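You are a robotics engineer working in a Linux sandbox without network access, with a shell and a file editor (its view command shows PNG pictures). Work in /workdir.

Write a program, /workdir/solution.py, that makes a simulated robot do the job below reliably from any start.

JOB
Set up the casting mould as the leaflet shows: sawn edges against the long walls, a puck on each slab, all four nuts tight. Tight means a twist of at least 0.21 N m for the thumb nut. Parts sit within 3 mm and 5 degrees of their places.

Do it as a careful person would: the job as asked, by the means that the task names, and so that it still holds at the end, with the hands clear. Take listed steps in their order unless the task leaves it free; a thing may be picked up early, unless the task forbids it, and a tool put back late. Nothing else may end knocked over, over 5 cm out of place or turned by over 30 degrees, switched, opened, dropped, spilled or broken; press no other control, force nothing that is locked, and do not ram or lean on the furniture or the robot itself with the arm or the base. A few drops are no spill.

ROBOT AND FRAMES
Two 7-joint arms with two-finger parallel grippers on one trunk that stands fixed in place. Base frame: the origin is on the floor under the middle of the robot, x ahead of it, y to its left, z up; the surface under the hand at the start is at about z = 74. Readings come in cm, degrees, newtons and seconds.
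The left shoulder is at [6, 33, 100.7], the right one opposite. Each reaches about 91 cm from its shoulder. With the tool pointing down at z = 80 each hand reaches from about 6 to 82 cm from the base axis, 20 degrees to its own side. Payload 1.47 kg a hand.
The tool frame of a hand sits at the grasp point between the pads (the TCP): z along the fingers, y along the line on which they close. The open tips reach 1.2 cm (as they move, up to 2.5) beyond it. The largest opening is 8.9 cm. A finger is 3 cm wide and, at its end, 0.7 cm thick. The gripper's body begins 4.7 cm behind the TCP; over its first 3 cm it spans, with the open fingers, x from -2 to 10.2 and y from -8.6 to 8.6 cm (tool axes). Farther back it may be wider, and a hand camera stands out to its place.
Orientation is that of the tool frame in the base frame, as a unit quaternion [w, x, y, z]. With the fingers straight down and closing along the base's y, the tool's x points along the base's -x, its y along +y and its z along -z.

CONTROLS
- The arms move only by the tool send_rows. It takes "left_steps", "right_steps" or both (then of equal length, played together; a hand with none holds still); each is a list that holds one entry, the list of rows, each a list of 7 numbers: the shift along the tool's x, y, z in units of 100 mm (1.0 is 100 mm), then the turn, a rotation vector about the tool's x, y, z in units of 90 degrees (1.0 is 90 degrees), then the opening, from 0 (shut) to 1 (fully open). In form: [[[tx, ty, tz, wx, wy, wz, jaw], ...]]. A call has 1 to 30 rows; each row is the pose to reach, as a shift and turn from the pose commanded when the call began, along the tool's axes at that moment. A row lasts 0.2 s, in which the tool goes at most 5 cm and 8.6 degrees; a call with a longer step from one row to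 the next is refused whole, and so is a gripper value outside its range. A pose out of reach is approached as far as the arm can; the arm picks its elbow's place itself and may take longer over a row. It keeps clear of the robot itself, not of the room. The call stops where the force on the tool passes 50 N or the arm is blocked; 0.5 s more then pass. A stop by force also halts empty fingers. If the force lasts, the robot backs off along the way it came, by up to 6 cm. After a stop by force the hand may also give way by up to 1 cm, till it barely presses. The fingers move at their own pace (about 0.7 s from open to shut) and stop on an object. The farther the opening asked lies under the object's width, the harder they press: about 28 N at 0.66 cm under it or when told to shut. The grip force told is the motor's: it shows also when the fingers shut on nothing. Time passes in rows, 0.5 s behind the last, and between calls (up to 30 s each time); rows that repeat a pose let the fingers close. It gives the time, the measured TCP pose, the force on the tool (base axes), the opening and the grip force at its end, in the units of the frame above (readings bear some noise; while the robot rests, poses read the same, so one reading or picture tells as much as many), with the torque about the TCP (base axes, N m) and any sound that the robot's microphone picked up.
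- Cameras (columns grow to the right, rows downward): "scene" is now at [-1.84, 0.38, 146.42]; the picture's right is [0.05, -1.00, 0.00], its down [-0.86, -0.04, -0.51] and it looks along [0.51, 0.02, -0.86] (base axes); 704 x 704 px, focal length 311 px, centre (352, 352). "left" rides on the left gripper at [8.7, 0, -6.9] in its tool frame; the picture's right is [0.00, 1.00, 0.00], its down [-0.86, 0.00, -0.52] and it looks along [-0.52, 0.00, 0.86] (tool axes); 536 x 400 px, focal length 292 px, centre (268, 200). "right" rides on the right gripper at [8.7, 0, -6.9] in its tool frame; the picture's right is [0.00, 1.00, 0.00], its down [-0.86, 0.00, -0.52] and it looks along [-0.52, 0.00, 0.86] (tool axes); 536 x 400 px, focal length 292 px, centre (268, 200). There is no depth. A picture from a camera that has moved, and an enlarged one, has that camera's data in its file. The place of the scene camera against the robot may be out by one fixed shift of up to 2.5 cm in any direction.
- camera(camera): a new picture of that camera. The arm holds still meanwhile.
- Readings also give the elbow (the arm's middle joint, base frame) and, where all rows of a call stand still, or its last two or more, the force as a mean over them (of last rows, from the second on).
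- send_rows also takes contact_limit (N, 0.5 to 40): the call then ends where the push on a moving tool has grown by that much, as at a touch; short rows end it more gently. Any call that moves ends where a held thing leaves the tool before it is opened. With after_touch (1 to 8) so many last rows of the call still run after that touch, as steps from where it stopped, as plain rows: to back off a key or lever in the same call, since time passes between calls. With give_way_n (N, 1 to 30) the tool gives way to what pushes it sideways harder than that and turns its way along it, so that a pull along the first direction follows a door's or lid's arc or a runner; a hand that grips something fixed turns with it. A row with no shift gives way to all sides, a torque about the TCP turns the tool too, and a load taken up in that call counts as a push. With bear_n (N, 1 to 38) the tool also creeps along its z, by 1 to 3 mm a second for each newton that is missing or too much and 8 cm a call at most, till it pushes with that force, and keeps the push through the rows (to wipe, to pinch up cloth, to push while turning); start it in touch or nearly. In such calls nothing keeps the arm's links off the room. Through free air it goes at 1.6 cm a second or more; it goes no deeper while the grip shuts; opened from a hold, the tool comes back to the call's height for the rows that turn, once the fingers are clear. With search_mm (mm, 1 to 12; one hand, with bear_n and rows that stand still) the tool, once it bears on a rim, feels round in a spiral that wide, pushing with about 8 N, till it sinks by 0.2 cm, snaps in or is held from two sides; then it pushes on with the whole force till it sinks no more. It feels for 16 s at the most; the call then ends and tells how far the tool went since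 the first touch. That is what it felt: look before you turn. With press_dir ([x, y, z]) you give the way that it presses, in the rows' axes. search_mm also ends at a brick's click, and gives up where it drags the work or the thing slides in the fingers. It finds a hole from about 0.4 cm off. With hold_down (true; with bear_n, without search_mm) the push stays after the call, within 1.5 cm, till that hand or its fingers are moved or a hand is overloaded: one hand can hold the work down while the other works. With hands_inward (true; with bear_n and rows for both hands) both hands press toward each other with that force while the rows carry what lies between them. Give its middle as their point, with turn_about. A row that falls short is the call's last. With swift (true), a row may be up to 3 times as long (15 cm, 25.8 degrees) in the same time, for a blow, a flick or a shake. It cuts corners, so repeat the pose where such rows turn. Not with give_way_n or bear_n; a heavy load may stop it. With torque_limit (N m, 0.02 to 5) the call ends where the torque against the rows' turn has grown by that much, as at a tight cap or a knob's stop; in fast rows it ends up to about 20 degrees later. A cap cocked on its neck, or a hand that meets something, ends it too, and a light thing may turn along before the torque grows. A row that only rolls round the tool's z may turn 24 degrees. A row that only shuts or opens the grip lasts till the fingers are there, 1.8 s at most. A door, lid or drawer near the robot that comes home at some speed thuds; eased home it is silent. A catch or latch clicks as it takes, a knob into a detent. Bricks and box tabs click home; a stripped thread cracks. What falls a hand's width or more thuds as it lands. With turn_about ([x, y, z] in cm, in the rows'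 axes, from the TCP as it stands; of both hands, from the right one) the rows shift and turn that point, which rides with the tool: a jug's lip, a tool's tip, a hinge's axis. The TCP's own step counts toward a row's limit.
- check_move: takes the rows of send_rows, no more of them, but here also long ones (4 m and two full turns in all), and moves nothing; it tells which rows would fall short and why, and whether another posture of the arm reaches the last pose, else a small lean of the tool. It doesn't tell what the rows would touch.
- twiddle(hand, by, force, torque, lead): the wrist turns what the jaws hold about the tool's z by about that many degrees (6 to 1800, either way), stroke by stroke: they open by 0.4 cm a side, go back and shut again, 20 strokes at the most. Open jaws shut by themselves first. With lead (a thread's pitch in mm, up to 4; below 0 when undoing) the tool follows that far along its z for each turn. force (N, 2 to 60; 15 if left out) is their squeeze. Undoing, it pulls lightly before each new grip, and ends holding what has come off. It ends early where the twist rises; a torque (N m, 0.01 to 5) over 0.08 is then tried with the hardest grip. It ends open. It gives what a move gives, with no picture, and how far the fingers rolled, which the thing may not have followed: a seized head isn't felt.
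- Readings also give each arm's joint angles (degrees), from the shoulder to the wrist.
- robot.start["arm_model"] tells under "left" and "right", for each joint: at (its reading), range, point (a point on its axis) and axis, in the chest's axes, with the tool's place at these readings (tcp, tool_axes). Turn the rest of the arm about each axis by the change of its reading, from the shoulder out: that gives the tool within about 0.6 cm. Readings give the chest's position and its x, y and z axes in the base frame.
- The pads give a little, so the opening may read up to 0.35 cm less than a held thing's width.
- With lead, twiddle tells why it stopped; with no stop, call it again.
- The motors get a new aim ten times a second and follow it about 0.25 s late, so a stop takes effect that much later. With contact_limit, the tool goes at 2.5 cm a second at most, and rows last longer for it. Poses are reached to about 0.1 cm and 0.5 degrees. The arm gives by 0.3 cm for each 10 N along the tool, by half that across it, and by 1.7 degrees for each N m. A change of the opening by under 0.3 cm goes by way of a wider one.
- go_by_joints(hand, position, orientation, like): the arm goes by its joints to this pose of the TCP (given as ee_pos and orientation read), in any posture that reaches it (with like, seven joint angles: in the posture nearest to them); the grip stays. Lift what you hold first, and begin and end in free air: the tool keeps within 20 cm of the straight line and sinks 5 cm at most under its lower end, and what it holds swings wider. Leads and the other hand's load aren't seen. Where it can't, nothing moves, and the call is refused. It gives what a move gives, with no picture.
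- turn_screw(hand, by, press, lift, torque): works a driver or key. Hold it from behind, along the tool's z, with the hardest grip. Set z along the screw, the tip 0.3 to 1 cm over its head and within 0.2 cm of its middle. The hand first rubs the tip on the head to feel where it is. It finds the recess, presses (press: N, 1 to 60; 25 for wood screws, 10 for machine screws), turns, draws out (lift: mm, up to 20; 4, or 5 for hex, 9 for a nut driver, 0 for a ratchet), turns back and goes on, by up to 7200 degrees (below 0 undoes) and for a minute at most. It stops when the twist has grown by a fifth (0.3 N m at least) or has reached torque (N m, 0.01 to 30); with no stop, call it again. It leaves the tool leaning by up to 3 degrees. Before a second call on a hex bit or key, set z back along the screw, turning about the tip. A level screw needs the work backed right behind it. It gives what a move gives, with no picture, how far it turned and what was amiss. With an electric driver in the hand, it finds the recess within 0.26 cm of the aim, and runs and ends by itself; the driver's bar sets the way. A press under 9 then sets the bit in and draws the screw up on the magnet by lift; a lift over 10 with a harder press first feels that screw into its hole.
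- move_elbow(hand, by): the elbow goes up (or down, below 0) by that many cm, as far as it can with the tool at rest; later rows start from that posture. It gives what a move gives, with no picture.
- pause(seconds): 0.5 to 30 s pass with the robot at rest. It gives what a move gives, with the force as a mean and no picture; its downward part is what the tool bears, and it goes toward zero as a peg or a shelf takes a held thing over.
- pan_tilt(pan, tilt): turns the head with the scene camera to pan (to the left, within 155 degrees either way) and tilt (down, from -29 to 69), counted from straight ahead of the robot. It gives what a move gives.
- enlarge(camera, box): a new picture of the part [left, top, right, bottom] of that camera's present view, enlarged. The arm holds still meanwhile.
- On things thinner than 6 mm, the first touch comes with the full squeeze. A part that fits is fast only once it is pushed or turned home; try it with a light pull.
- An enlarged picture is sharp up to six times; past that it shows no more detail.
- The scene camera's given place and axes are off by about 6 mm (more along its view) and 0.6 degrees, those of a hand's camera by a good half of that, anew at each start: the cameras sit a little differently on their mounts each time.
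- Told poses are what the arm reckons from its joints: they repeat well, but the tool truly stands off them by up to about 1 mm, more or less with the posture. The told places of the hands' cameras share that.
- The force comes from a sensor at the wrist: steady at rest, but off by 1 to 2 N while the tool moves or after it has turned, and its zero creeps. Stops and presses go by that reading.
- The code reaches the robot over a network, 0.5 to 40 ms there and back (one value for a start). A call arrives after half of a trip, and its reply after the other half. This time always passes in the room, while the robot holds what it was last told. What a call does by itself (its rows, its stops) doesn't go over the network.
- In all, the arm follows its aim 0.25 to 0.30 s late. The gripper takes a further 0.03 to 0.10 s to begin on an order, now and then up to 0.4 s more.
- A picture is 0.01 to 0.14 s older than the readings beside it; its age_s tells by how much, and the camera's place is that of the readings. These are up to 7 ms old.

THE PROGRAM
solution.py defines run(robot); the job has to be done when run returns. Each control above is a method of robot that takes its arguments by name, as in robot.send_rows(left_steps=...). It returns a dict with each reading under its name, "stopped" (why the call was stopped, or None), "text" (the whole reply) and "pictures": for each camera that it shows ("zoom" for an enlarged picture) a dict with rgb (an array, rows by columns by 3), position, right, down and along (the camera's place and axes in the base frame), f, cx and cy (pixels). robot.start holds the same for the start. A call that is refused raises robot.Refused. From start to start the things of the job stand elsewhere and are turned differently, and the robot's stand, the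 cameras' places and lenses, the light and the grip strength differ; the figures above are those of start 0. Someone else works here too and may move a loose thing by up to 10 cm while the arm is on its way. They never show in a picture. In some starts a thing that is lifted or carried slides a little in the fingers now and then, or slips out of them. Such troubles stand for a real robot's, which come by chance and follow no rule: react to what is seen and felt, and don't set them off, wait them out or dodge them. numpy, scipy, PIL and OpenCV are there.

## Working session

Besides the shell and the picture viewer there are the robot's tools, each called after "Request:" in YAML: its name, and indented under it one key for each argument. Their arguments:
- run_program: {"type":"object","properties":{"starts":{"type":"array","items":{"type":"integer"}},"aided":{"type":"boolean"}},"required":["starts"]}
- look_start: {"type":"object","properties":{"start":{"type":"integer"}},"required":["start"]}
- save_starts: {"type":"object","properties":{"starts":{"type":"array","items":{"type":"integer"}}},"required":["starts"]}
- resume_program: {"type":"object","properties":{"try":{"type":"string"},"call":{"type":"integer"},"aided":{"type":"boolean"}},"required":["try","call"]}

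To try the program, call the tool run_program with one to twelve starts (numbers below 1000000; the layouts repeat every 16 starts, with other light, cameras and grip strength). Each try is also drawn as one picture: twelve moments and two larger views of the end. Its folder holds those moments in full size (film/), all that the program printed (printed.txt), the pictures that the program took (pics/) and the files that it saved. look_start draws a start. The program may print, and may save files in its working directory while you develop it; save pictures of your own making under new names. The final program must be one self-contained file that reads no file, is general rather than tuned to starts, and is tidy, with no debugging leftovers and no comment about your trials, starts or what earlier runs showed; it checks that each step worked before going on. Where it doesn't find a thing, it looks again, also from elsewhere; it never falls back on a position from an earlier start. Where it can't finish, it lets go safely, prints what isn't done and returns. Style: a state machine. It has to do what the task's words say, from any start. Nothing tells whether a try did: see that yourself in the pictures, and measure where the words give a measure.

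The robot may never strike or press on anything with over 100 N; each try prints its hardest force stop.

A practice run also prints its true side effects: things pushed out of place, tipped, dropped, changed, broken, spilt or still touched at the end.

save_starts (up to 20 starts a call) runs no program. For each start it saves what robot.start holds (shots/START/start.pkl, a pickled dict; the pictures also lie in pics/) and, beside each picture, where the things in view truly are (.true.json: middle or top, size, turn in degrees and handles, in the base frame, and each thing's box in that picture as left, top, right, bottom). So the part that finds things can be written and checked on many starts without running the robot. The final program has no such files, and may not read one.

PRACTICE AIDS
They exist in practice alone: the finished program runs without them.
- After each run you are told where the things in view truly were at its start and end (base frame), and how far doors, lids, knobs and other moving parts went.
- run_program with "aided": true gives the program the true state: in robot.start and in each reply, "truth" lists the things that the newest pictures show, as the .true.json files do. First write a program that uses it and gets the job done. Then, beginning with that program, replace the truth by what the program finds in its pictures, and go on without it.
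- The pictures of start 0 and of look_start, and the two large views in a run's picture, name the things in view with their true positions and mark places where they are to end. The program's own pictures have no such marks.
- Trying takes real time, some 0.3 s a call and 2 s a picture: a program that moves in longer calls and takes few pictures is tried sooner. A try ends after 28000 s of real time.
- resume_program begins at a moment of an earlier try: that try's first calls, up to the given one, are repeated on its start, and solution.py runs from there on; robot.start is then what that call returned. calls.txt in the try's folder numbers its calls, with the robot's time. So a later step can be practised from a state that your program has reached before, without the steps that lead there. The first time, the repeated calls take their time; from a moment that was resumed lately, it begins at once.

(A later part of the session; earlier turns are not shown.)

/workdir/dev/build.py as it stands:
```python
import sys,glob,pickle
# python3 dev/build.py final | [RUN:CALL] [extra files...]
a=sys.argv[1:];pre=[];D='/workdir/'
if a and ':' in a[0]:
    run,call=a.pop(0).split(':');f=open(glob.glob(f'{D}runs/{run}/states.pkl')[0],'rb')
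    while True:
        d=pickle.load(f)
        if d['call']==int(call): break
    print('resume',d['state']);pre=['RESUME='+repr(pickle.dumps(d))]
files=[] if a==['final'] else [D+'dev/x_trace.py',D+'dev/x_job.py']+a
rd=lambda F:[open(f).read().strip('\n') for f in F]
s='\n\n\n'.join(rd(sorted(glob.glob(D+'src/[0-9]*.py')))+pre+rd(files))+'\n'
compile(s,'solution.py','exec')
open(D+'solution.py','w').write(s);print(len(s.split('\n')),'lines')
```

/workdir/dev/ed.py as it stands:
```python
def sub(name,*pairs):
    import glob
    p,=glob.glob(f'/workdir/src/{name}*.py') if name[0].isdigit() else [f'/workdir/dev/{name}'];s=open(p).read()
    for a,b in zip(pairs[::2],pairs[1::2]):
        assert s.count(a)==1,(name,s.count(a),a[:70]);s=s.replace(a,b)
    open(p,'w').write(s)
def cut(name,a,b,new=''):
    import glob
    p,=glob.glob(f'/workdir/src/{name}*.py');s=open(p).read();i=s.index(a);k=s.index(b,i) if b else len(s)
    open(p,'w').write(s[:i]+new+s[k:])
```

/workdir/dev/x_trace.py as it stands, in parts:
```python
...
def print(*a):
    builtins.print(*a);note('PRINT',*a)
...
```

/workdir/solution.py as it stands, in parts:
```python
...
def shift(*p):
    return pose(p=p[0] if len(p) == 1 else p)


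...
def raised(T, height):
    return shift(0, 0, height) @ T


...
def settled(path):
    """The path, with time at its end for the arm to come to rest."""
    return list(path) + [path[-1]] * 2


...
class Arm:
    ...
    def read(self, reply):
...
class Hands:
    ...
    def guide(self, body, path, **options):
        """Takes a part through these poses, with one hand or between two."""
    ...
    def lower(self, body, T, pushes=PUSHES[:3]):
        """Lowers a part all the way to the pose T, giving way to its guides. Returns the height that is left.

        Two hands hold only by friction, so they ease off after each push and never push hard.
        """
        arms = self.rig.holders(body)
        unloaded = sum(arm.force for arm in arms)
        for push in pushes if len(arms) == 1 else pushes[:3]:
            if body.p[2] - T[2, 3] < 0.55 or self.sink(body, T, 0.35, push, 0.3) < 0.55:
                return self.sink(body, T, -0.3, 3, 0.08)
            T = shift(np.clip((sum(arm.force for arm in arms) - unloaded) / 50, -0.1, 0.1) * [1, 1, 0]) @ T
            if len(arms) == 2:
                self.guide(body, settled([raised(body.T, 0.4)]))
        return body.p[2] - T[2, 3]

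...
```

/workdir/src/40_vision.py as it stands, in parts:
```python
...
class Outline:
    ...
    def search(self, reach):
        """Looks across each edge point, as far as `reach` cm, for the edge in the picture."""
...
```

```bash
cd /workdir && export OMP_NUM_THREADS=1 OPENBLAS_NUM_THREADS=1; sed -i 's/float(sq)>20/float(sq)>17/' dev/cinch; sed 's/len(seq)<12/len(seq)<50/' dev/cinch > dev/cinchall; python3 dev/cinchall 028_start129; W=140 dev/tr 028_start131 160 179 | grep -v view; W=140 dev/tr 028_start133 180 196; grep -n "track" runs/028_start131/trace.txt | sed -n 12,20p | cut -c1-90
```

```text
== 028_start129
 #743 -2 20 17 18* 18* 15* 9* 13 10 6 -6 5 2 19 33 30 26 31 29 25* 32* 16 22* 18 18 | -4
 #759 -16 0 15 33 39 24 30 | -5
 #976 5 21 30 34* 40* | -2
 #1118 5 24 16 26 24 23 21 16 15 14 16 13 7 12 29 32 35 23 35 25* 24 23 24 23 19 16 15 15 9 2 10 34 24 31 26 29 18 | -1
 #1249 -5 11 10 8 14 15 17 28 27 37 26 43 | 0
#160 272s > r 12r L4.0 p [58.57 -36.06 78.93] f [0. 0.2 -0.5] t [-0.04 0.01 0 ] gap 2.96 0.2
#161 273s > r 3r p [58.58 -36.07 79.14] f [0. 0 -0.3] t [0.01 0.03 -0.01] gap 2.96 0.0
#162 274s > r 2r p [58.59 -36.06 79.12] f [-0.1 0 -0.1] t [0.02 -0.01 0 ] gap 1.0 27.2
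#163 274s track short wall 1 v [31] 0.88 d [0.01 -0.01 -0.03 -0.1 0.5 0.08]
#164 276s > r 4r L7 p [58.6 -36.07 80.61] f [-0.2 0.1 -0.7] t [-0.02 -0.02 -0.01] gap 1.0 27.8
#164 276s STATE deliver left short wall wall 288 cpu 31
#164 276s STATE set_down left short wall wall 288 cpu 31
#165 281s > r 23r p [56.94 -8.08 80.92] f [0. 0.2 -0.5] t [-0.05 0.02 0.02] gap 1.0 28.2
#166 281s track short wall 1 v [32] 0.83 d [-0.52 0.03 0.3 0.77 4.95 -0.04]
#167 283s > r 7r L5 p [57.05 -7.45 80.31] f [-0.1 -0.1 -0.7] t [0. -0.02 -0.02] gap 1.0 27.5
#168 284s > r 2r L6 p [57.07 -7.33 80.26] f [-0.2 0.5 0.8] t [0.07 -0.02 0.02] gap 1.0 27.9 stopped in row 2 (right hand): the force on the 
#169 286s > r 2r L6 p [57.11 -7.32 80.24] f [0. 0.7 1.3] t [0.09 0.06 0.02] gap 1.0 27.5 stopped in row 2 (right hand): the force on the too
#170 287s > r 2r L6 p [57.02 -7.4 80.31] f [0.3 0.2 0.8] t [0.12 0.03 -0.02] gap 1.0 27.8 stopped in row 2 (right hand): the force on the to
#170 287s PRINT Trouble: something is under the short wall
#170 287s STATE put_back left short wall wall 299 cpu 31
#172 292s > r 18r L7 p [57.01 -7.36 87.28] f [-0.1 0.1 -0.5] t [0. -0.01 -0.01] gap 1.0 27.5
#173 296s > r 15r p [59.23 -36.03 84.02] f [0.3 0.1 -0.6] t [0. 0.05 -0.02] gap 1.0 27.5
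#174 296s track short wall 1 v [33] 0.91 d [0 -0.07 0.05 -0.44 -0.36 -0.03]
#175 298s > r 7r L5 p [59.18 -36.03 82.37] f [-0.2 -0.3 -0.3] t [0.03 -0.04 0.01] gap 1.0 27.6
#176 301s > r 9r L6 p [59.21 -35.98 80.2 ] f [0.1 0.1 1.4] t [-0.03 -0.13 -0.01] gap 1.0 28.2 stopped in row 9 (right hand): the force on th
#177 302s > r 2r L6 p [59.26 -36.04 80.25] f [-0.4 -0.2 1.7] t [-0.02 -0.13 -0.01] gap 1.0 27.6 stopped in row 2 (right hand): the force on 
#178 303s > r 2r L6 p [59.29 -36. 80.23] f [0.2 -0.1 1.1] t [0.01 -0.08 -0.01] gap 1.0 27.7 stopped in row 2 (right hand): the force on the 
#178 303s PRINT Trouble: something is under the short wall
#178 303s STATE let_go left short wall wall 313 cpu 32
#179 304s > r 21r L3 p [59.22 -35.99 80.27] f [-0.2 0.1 1.5] t [-0.03 -0.1 -0.01] gap 1.0 27.7 stopped in row 2 (right hand): the force on t
#180 315s > l 6r p [34.99 56.09 101.69] f [-0.3 0.1 0.2] t [-0.02 -0.02 -0.01] gap 8.87 0.0
#180 315s STATE deliver near long wall wall 335 cpu 47
#180 315s STATE fit_in near long wall wall 335 cpu 47
#181 321s > r 28r p [66.13 -0.12 87.28] f [-0.5 -0.2 -0.2] t [0.07 -0.09 -0.01] gap 2.4 27.9
#182 321s > view 34 right
#182 321s track base plate 2 v [34] 0.81 d [0.04 -0.06 0 0. 0 0.15]
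#182 321s track long wall 1 v [34] 0.91 d [0. 0 0.02 0.01 0.42 -0.07]
#183 325s > r 10r L5 p [63.63 -0.36 86.8 ] f [0.4 0.2 0 ] t [0.04 0.07 0 ] gap 2.4 27.8
#184 326s > r 4r p [63.58 -0.36 86.56] f [-0.1 0.2 0.2] t [0.02 -0.01 0 ] gap 2.4 28.2
#185 329s > r 16r L2.5 p [63.65 -0.39 85.68] f [-0.1 -1.1 0 ] t [0.04 -0.01 -0.02] gap 2.4 27.6 stopped in row 13 (right hand): the force on
#186 331s > r 16r L6 p [63.66 -0.39 84.16] f [-1.2 -3.5 -0.2] t [0.07 0.08 -0.02] gap 2.4 28.0 stopped in row 8 (right hand): the force on t
#187 333s > r 11r L6 p [63.67 -0.38 84.16] f [-1.4 -3.6 0.4] t [0.05 0.06 -0.05] gap 2.4 27.9 stopped in row 3 (right hand): the force on th
#188 334s > r 11r L6 p [63.66 -0.38 84.16] f [-1. -2.9 0 ] t [0.03 0.02 0.01] gap 2.4 28.0 stopped in row 3 (right hand): the force on the t
#189 335s > r 11r L9 p [63.65 -0.38 84.16] f [-1.3 -3.1 -0.1] t [-0.07 0.04 -0.02] gap 2.4 27.7 stopped in row 4 (right hand): the force on 
#190 336s > r 11r L9 p [63.66 -0.38 84.16] f [-1.3 -3.2 0 ] t [-0.02 0.04 -0.01] gap 2.4 27.9 stopped in row 4 (right hand): the force on th
#191 338s > r 11r L12 p [63.67 -0.37 84.16] f [-1.9 -3.7 0.9] t [0.04 0.03 -0.02] gap 2.4 27.5 stopped in row 5 (right hand): the force on t
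#192 339s > r 11r L15 p [63.66 -0.37 84.16] f [-2. -3.3 0.8] t [0.08 0.05 -0.25] gap 2.4 27.5 stopped in row 5 (right hand): the force on th
#193 341s > r 2r p [63.66 -0.37 84.16] f [0.1 -0.2 -0.2] t [0.03 0.02 0.01] gap 3.43 0.0
#194 344s > r 10r p [63.6 -0.2 91.03] f [0.1 0.1 0 ] t [-0.01 0.03 0 ] gap 3.43 0.1
#195 346s > r 2r p [63.61 -0.24 91.09] f [0. 0 -0.1] t [0.01 0 0. ] gap 8.87 0.0
#196 346s > view 35 right
#196 346s PRINT Trouble: the near long wall did not go all the way down
#196 346s STATE put_back near long wall wall 365 cpu 47
231:#143 228s   track base plate 2 v [28] 0.88 d [ 0.11  0.11  0.   -0.   -0.    0.1 ]
232:#143 228s   track long wall 1 v [28] 0.93 d [ 0.07  0.02 -0.07  0.06  0.38 -0.14]
242:#152 247s   track base plate 2 v [29] 0.95 d [ 0.03  0.   -0.    0.    0.    0.01]
243:#152 247s   track long wall 1 v [29] 0.97 d [ 0.03  0.07  0.02  0.05  0.   -0.09]
252:#158 266s   track short wall 1 v [30] 0.97 d [ 0.05  0.01 -0.   -0.   -0.02 -0.09]
259:#163 274s   track short wall 1 v [31] 0.88 d [ 0.01 -0.01 -0.03 -0.1   0.5   0.08]
265:#166 281s   track short wall 1 v [32] 0.83 d [-0.52  0.03  0.3   0.77  4.95 -0.04]
275:#174 296s   track short wall 1 v [33] 0.91 d [-0.   -0.07  0.05 -0.44 -0.36 -0.03]
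336:#230 390s   track base plate 3 v [34, 41, 42, 47, 48] 0.88 d [-0.07 -0.1  -0.   -0.   
```

```bash
cd /workdir && export OMP_NUM_THREADS=1 OPENBLAS_NUM_THREADS=1; W=140 dev/tr 028_start133 248 266 | grep -v "go_by\|slab\|puck\|nut\|short\|bar"; S=1 C=2 python3 dev/fits.py 028_start133 34,35,43,49; grep -n "^HOLE_RADIUS\|^STUD\|STUD_RADIUS" src/30_shapes.py
```

```text
#249 439s > r 6r p [34.9 -55.95 101.7 ] f [0.6 0.2 0.2] t [0.02 0.13 0.03] gap 8.87 0.0
#249 439s track base plate 2 v [36, 43, 44, 49, 50] 0.74 d [-0.01 0.03 0 0 0. 0.14]
#249 439s track long wall 1 v [36, 43, 44, 49, 50] 0.93 d [0.02 0.01 -0.01 -0.01 -0.64 -0.01]
#249 439s plate [71.02 -2.94 77.07 0 -0.01 0.04] leaf [89.35 -2.93 74. 0 0. -12.5 ]
#249 439s long wall 0.94 [63.6 -2.9 82.4] yaw -90 tilt 0
#249 439s STATE choose near long wall wall 441 cpu 59
#249 439s STATE approach near long wall wall 444 cpu 61 l:-90/15>20/15 s-0 $0.7
#251 458s > l 6r p [63.59 -0.77 91.38] f [-0.4 0.4 -0.3] t [-0.07 -0.05 0.01] gap 8.87 0.0
#252 458s > view 51 left
#252 458s track long wall 1 v [51] 0.89 d [0.01 -0.09 -0.02 -0.07 0.01 -0.12]
#252 458s STATE pick near long wall wall 452 cpu 61
#253 460s > l 6r p [63.57 -1.62 87.97] f [0. 0.5 -0.3] t [-0.05 0.01 -0.01] gap 4.4 0.1
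#254 463s > l 12r L4.0 p [63.63 -2.59 84.59] f [0.2 0 0.1] t [0. 0.03 -0.01] gap 4.4 0.0
#255 465s > l 2r p [63.65 -2.59 84.63] f [-0.3 0.3 -0.2] t [-0.05 -0.03 0 ] gap 2.4 28.5
#256 465s > view 52 left
#256 465s track long wall 1 v [52] 0.92 d [-0.1 0.01 0.1 0.04 0.81 -0.21]
#257 467s > l 4r L7 p [63.68 -2.61 86.1 ] f [-0.4 0 -2. ] t [0.02 0.01 -0.02] gap 2.4 27.8
#257 467s STATE deliver near long wall wall 459 cpu 61
#257 467s STATE set_down near long wall wall 459 cpu 61
#258 473s > l 26r p [66.75 32.83 80.8 ] f [0.2 -0.6 -1.8] t [0.07 0.05 0.03] gap 2.4 27.9
#259 473s > view 53 left
#259 473s track long wall 1 v [53] 0.93 d [-0.15 0.02 0.09 0.07 -1. -0.28]
#260 474s > l 4r L5 p [66.76 32.97 80.46] f [0.1 0.1 -2.2] t [-0.01 0.01 0 ] gap 2.4 28.0
#261 475s > l 3r L6 p [66.76 32.83 79.87] f [-0.1 0 -2.3] t [0.01 -0.02 0 ] gap 2.4 28.5
#262 477s > l 9r L3 p [66.75 32.89 79.64] f [-0.3 0.1 -2.1] t [-0.02 -0.03 -0.01] gap 2.4 28.0 stopped in row 6 (left hand): the force on th
#263 478s > l 2r p [66.75 32.9 79.64] f [0. 0 0.] t [0. -0.01 0 ] gap 4.35 0.0
#264 481s > l 10r p [64.89 32.22 86.36] f [0. -0.1 0 ] t [0.01 0 0. ] gap 4.35 0.0
#265 482s > l 2r p [64.89 32.22 86.35] f [-0.1 0.1 -0.2] t [-0.02 -0.02 -0.01] gap 8.87 0.0
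#266 482s > view 54 left
#266 482s track long wall 1 v [54] 0.98 d [0.06 0.04 -0.01 0.01 -0.05 -0.23]
#266 482s STATE choose near long wall wall 472 cpu 61
#266 482s STATE approach near long wall wall 472 cpu 62 l:20/15>-90/15 s-0 $0.3
7:STUD_X, STUD_Y, STUD_HEIGHT, STUD_RADIUS = 7.4, 6.25, 5.5, 0.39
8:HOLE_RADIUS = 0.475
291:    studs = [cylinder(a, b, STUD_RADIUS, 0, STUD_HEIGHT) for a, b in stud_places()]
300:            shape.edge((a, b, 0.4), (a, b, STUD_HEIGHT - 0.2), radius=side * STUD_RADIUS)
301:        shape.prism(circle(STUD_RADIUS - 0.08, 12) + [a, b], 0, STUD_HEIGHT, 1.0, sides=-1, levels=(1,))
```

View /workdir/m.png

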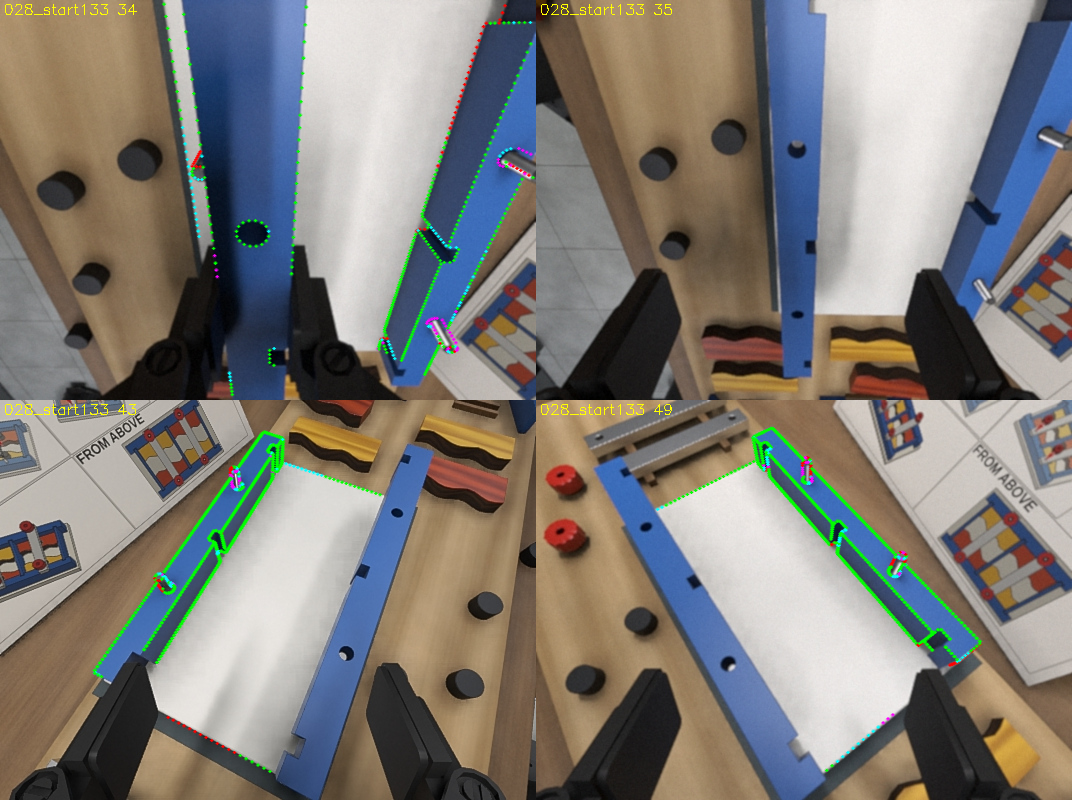

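```bash
cd /workdir && cat > dev/t64.py <<'EOF'
import glob,re,sys
for f in sorted(glob.glob(f'/workdir/runs/{sys.argv[1]}/trace.txt')):
    st='';seq=[];z0=None
    for l in open(f):
        m=re.match(r'#(\d+) \d+s STATE (\w+) (.*?) wall \d',l)
        if m: st,slot=m.group(2,3)
        m=re.match(r"#(\d+) .*> [lr] (\d+)r (.*?)p \[(.*?)\].* f \[(.*?)\] t",l)
        if not m or st!='fit_in': continue
        lim=re.search(r"contact_limit': ([\d.]+)",m.group(3));lim=lim and float(lim.group(1))
        p=[float(x) for x in m.group(4).split()];fo=[float(x) for x in m.group(5).split()]
        if lim==2.5: z0=p[2]
        if lim in(6,9,12,15): seq.append(f"{lim:.0f}:{(z0 or 0)-p[2]:.1f}"+(f"({fo[0]:.1f},{fo[1]:.1f})" if 'stopped' in l else ''));n=m.group(1)
        elif lim or int(m.group(2))!=3:
            if len(seq)>1: print(f.split('/')[-2],n,slot,' '.join(seq))
            seq=[]
EOF
python3 dev/t64.py '0[12]*'; grep -n "def base_plate" -A16 src/30_shapes.py | cut -d- -f2-
```

```text
013_start0 65 far long wall 6:1.4(0.0,0.1) 6:4.5
014_start11 113 near long wall 6:1.4(-0.2,0.3) 6:4.5
014_start7 296 near long wall 6:1.3(-0.3,0.4) 6:4.4
017_start44 117 near long wall 6:1.2(0.4,-0.2) 6:1.2(-0.3,0.1) 6:1.2(-0.2,0.2) 6:1.2(-0.2,-0.1) 6:1.2(-0.1,-0.1) 15:-1.4
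017_start46 113 left short wall 6:1.9 6:2.1
019_start48 72 far long wall 6:1.3(-0.5,-0.2) 6:1.5(0.4,0.1) 6:1.6(-0.5,-0.5) 6:1.6(0.2,0.0) 6:3.6(0.1,0.5) 15:-1.4
019_start59 152 near long wall 6:1.5(0.5,0.9) 6:1.6(0.6,-0.1) 6:4.6
019_start60 162 near long wall 6:1.6(0.5,-1.5) 6:4.3
019_start61 70 far long wall 6:1.5(-0.4,0.5) 6:1.5(-0.3,-0.1) 6:4.5
021_start14 93 near long wall 6:1.3(0.1,0.2) 6:1.3(0.2,0.4) 6:1.3(0.1,0.4) 9:1.4(0.0,0.5) 9:4.4
021_start48 90 near long wall 6:1.2(0.0,0.4) 6:1.2(0.1,-0.2) 6:4.4
022_start65 158 near long wall 6:1.3(-0.8,-0.2) 6:4.3
022_start68 149 near long wall 6:1.3(-0.2,0.0) 6:4.4
022_start69 167 near long wall 6:1.3(0.3,0.2) 6:1.3(-0.3,0.0) 6:1.3(-0.4,0.3) 9:1.5(-0.7,0.8) 9:4.3
022_start73 152 near long wall 6:1.3(0.2,0.1) 6:1.3(0.1,0.5) 6:1.3(-0.4,-0.2) 9:4.4
023_start77 69 far long wall 6:1.3(-0.2,-0.2) 6:4.4
023_start78 74 far long wall 6:1.9(-2.3,0.9) 6:3.6(0.5,-1.7) 6:3.9(3.3,-2.9) 9:4.1 9:4.5
023_start79 148 near long wall 6:1.3(-0.6,0.0) 6:4.4
023_start80 71 far long wall 6:1.4(0.4,0.2) 6:4.4
023_start81 150 near long wall 6:1.3(-0.3,-0.1) 6:1.4(0.1,0.4) 6:1.5(-0.3,0.0) 9:4.4
023_start83 148 near long wall 6:1.6(-0.4,-0.1) 6:4.3
023_start89 152 near long wall 6:1.4(1.4,-1.1) 6:4.3
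023_start91 149 near long wall 6:1.3(-0.4,-0.1) 6:4.3
026_start106 172 near long wall 6:1.3(0.3,-0.8) 6:1.5(0.1,-1.0) 6:4.3
026_start108 197 near long wall 6:1.5(-0.7,0.0) 6:4.3
026_start109 68 far long wall 6:1.4(0.0,-0.1) 6:4.4
026_start114 263 right short wall 6:2.0 6:2.3
028_start127 149 near long wall 6:1.4(-0.3,0.4) 6:4.4
028_start128 73 far long wall 6:1.5(-0.9,-0.6) 6:1.5(-0.6,-0.4) 6:1.5(-0.5,-0.6) 9:1.6(-1.5,0.4) 9:1.6(0.0,-0.6) 12:1.7(0.3,-0.8) 15:4.2
028_start129 149 near long wall 6:1.2(-0.1,-0.2) 6:4.3
028_start133 192 near long wall 6:1.5(-1.2,-3.5) 6:1.5(-1.4,-3.6) 6:1.5(-1.0,-2.9) 9:1.5(-1.3,-3.1) 9:1.5(-1.3,-3.2) 12:1.5(-1.9,-3.7) 15:1.5(-2.0,-3.3)
028_start134 206 near long wall 6:1.5(0.6,-0.2) 6:4.4
028_start139 147 near long wall 6:1.3(-0.4,-0.3) 6:4.2
289:def base_plate(bevel=0.18):
    x, y, z = PLATE[0] / 2, PLATE[1] / 2, PLATE[2]
    studs = [cylinder(a, b, STUD_RADIUS, 0, STUD_HEIGHT) for a, b in stud_places()]
    shape = Shape("base plate", "white", [block(-x, x, -y, y, -z, 0)] + studs, 0.5)
    corners = np.c_[rectangle(bevel - x, x - bevel, bevel - y, y - bevel), np.zeros(4)]
    for a, b in zip(corners, np.roll(corners, -1, 0)):
        for up, level in ((1, -bevel), (-1, bevel - z)):
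            shape.edge(a + level * Z, b + level * Z, (up * Z, np.cross(unit(b - a), Z)), (9, z), (1, 0), bevel)
    shape.spacing = 0.25
    for a, b in stud_places():
        for side in (1, -1):
            shape.edge((a, b, 0.4), (a, b, STUD_HEIGHT - 0.2), radius=side * STUD_RADIUS)
        shape.prism(circle(STUD_RADIUS - 0.08, 12) + [a, b], 0, STUD_HEIGHT, 1.0, sides=-1, levels=(1,))
    return shape


def kit_board():
```

```bash
cd /workdir && export OMP_NUM_THREADS=1 OPENBLAS_NUM_THREADS=1 && cd dev && cat > e5.py <<'EOF'
from ed import *
sub('70','''            T = shift(np.clip((sum(arm.force for arm in arms) - unloaded) / 50, -0.1, 0.1) * [1, 1, 0]) @ T
            if len(arms) == 2:
                self.guide(body, settled([raised(body.T, 0.4)]))
''','''            aside = np.clip((sum(arm.force for arm in arms) - unloaded) / 35, -0.1, 0.1) * [1, 1, 0]
            T = shift(aside) @ T
            if len(arms) == 2 or np.linalg.norm(aside) > 0.05:
                self.guide(body, settled([shift(aside + 0.3 * Z) @ body.T]))
''')
EOF
python3 e5.py; cd ..; rm -f fits.pkl states.pkl views.pkl trace.txt; python3 dev/build.py final; python3 -c "import solution; print('ok')"; sed -n '/    def lower/,/    def hover/p' solution.py; grep -n "open(\|pickle\|truth\|imwrite\|print(" solution.py; sed -n 1,32p solution.py; grep -n "#" solution.py | grep -v "# ----" | cut -c1-150; awk 'length>125' solution.py | wc -l; md5sum solution.py; cp solution.py bak/solution_029.py
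```

```text
2993 lines
ok
    def lower(self, body, T, pushes=PUSHES[:3]):
        """Lowers a part all the way to the pose T, giving way to its guides. Returns the height that is left.

        Two hands hold only by friction, so they ease off after each push and never push hard.
        """
        arms = self.rig.holders(body)
        unloaded = sum(arm.force for arm in arms)
        for push in pushes if len(arms) == 1 else pushes[:3]:
            if body.p[2] - T[2, 3] < 0.55 or self.sink(body, T, 0.35, push, 0.3) < 0.55:
                return self.sink(body, T, -0.3, 3, 0.08)
            aside = np.clip((sum(arm.force for arm in arms) - unloaded) / 35, -0.1, 0.1) * [1, 1, 0]
            T = shift(aside) @ T
            if len(arms) == 2 or np.linalg.norm(aside) > 0.05:
                self.guide(body, settled([shift(aside + 0.3 * Z) @ body.T]))
        return body.p[2] - T[2, 3]

    def hover(self, body, T):
2792:            print(f"Trouble: {trouble}")
2988:        print("Not done: " + ", ".join(undone) if undone else "The mould is set up and all four nuts are tight.")
import collections
import contextlib
import copy
import dataclasses
import functools
import itertools

import cv2
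import numpy as np
from scipy import ndimage
from scipy.optimize import least_squares
from scipy.spatial.transform import Rotation

cv2.setNumThreads(1)

# ---------------------------------------------------------------------------
# Poses: 4 x 4 matrices, lengths in cm, angles in degrees
# ---------------------------------------------------------------------------

X, Y, Z = np.eye(3)


def unit(v):
    return v / (np.linalg.norm(v, axis=-1, keepdims=True) + 1e-12)


def pose(R=None, p=(0, 0, 0)):
    T = np.eye(4)
    T[:3, 3] = p
    if R is not None:
        T[:3, :3] = R
    return T
17:# Poses: 4 x 4 matrices, lengths in cm, angles in degrees
96:# Arm kinematics
230:# Shapes of the kit and of the gripper
654:# Pictures, and fitting shapes to their edges
969:# Finding things in pictures
1205:# The robot: arms, moves and pictures
1502:# What is known of the bench
1708:# Planning how a part gets from where it lies to its place
2112:# Looking
2115:# Each: the spot looked at (from the board's origin, on the left), distance, facing and lean.
2379:# Handling
2628:# The thumb nuts
2767:# The job, as a state machine: each state does one step, checks it and returns the next state
0
af9e00e22214a5065028fad88bba26b0  solution.py
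```

```bash
cd /workdir && python3 - <<'EOF'
f='src/10_math.py';s=open(f).read()
open(f,'w').write('''"""Sets up the casting mould as the leaflet shows: long walls, short walls, slabs, pucks, clamp bars and thumb nuts.

The parts are found by fitting their shapes to the cameras' pictures, and are put in by sight and by touch.
The state machine is the class Job, at the end of the file.
"""
'''+s)
EOF
python3 dev/build.py final; python3 -c "import solution; print('ok')"; head -8 solution.py; cp solution.py bak/solution_029.py; md5sum solution.py
```

```text
2998 lines
ok
"""Sets up the casting mould as the leaflet shows: long walls, short walls, slabs, pucks, clamp bars and thumb nuts.

The parts are found by fitting their shapes to the cameras' pictures, and are put in by sight and by touch.
The state machine is the class Job, at the end of the file.
"""
import collections
import contextlib
import copy
16945a82c895d7314330837c7b99f1e6  solution.py
```

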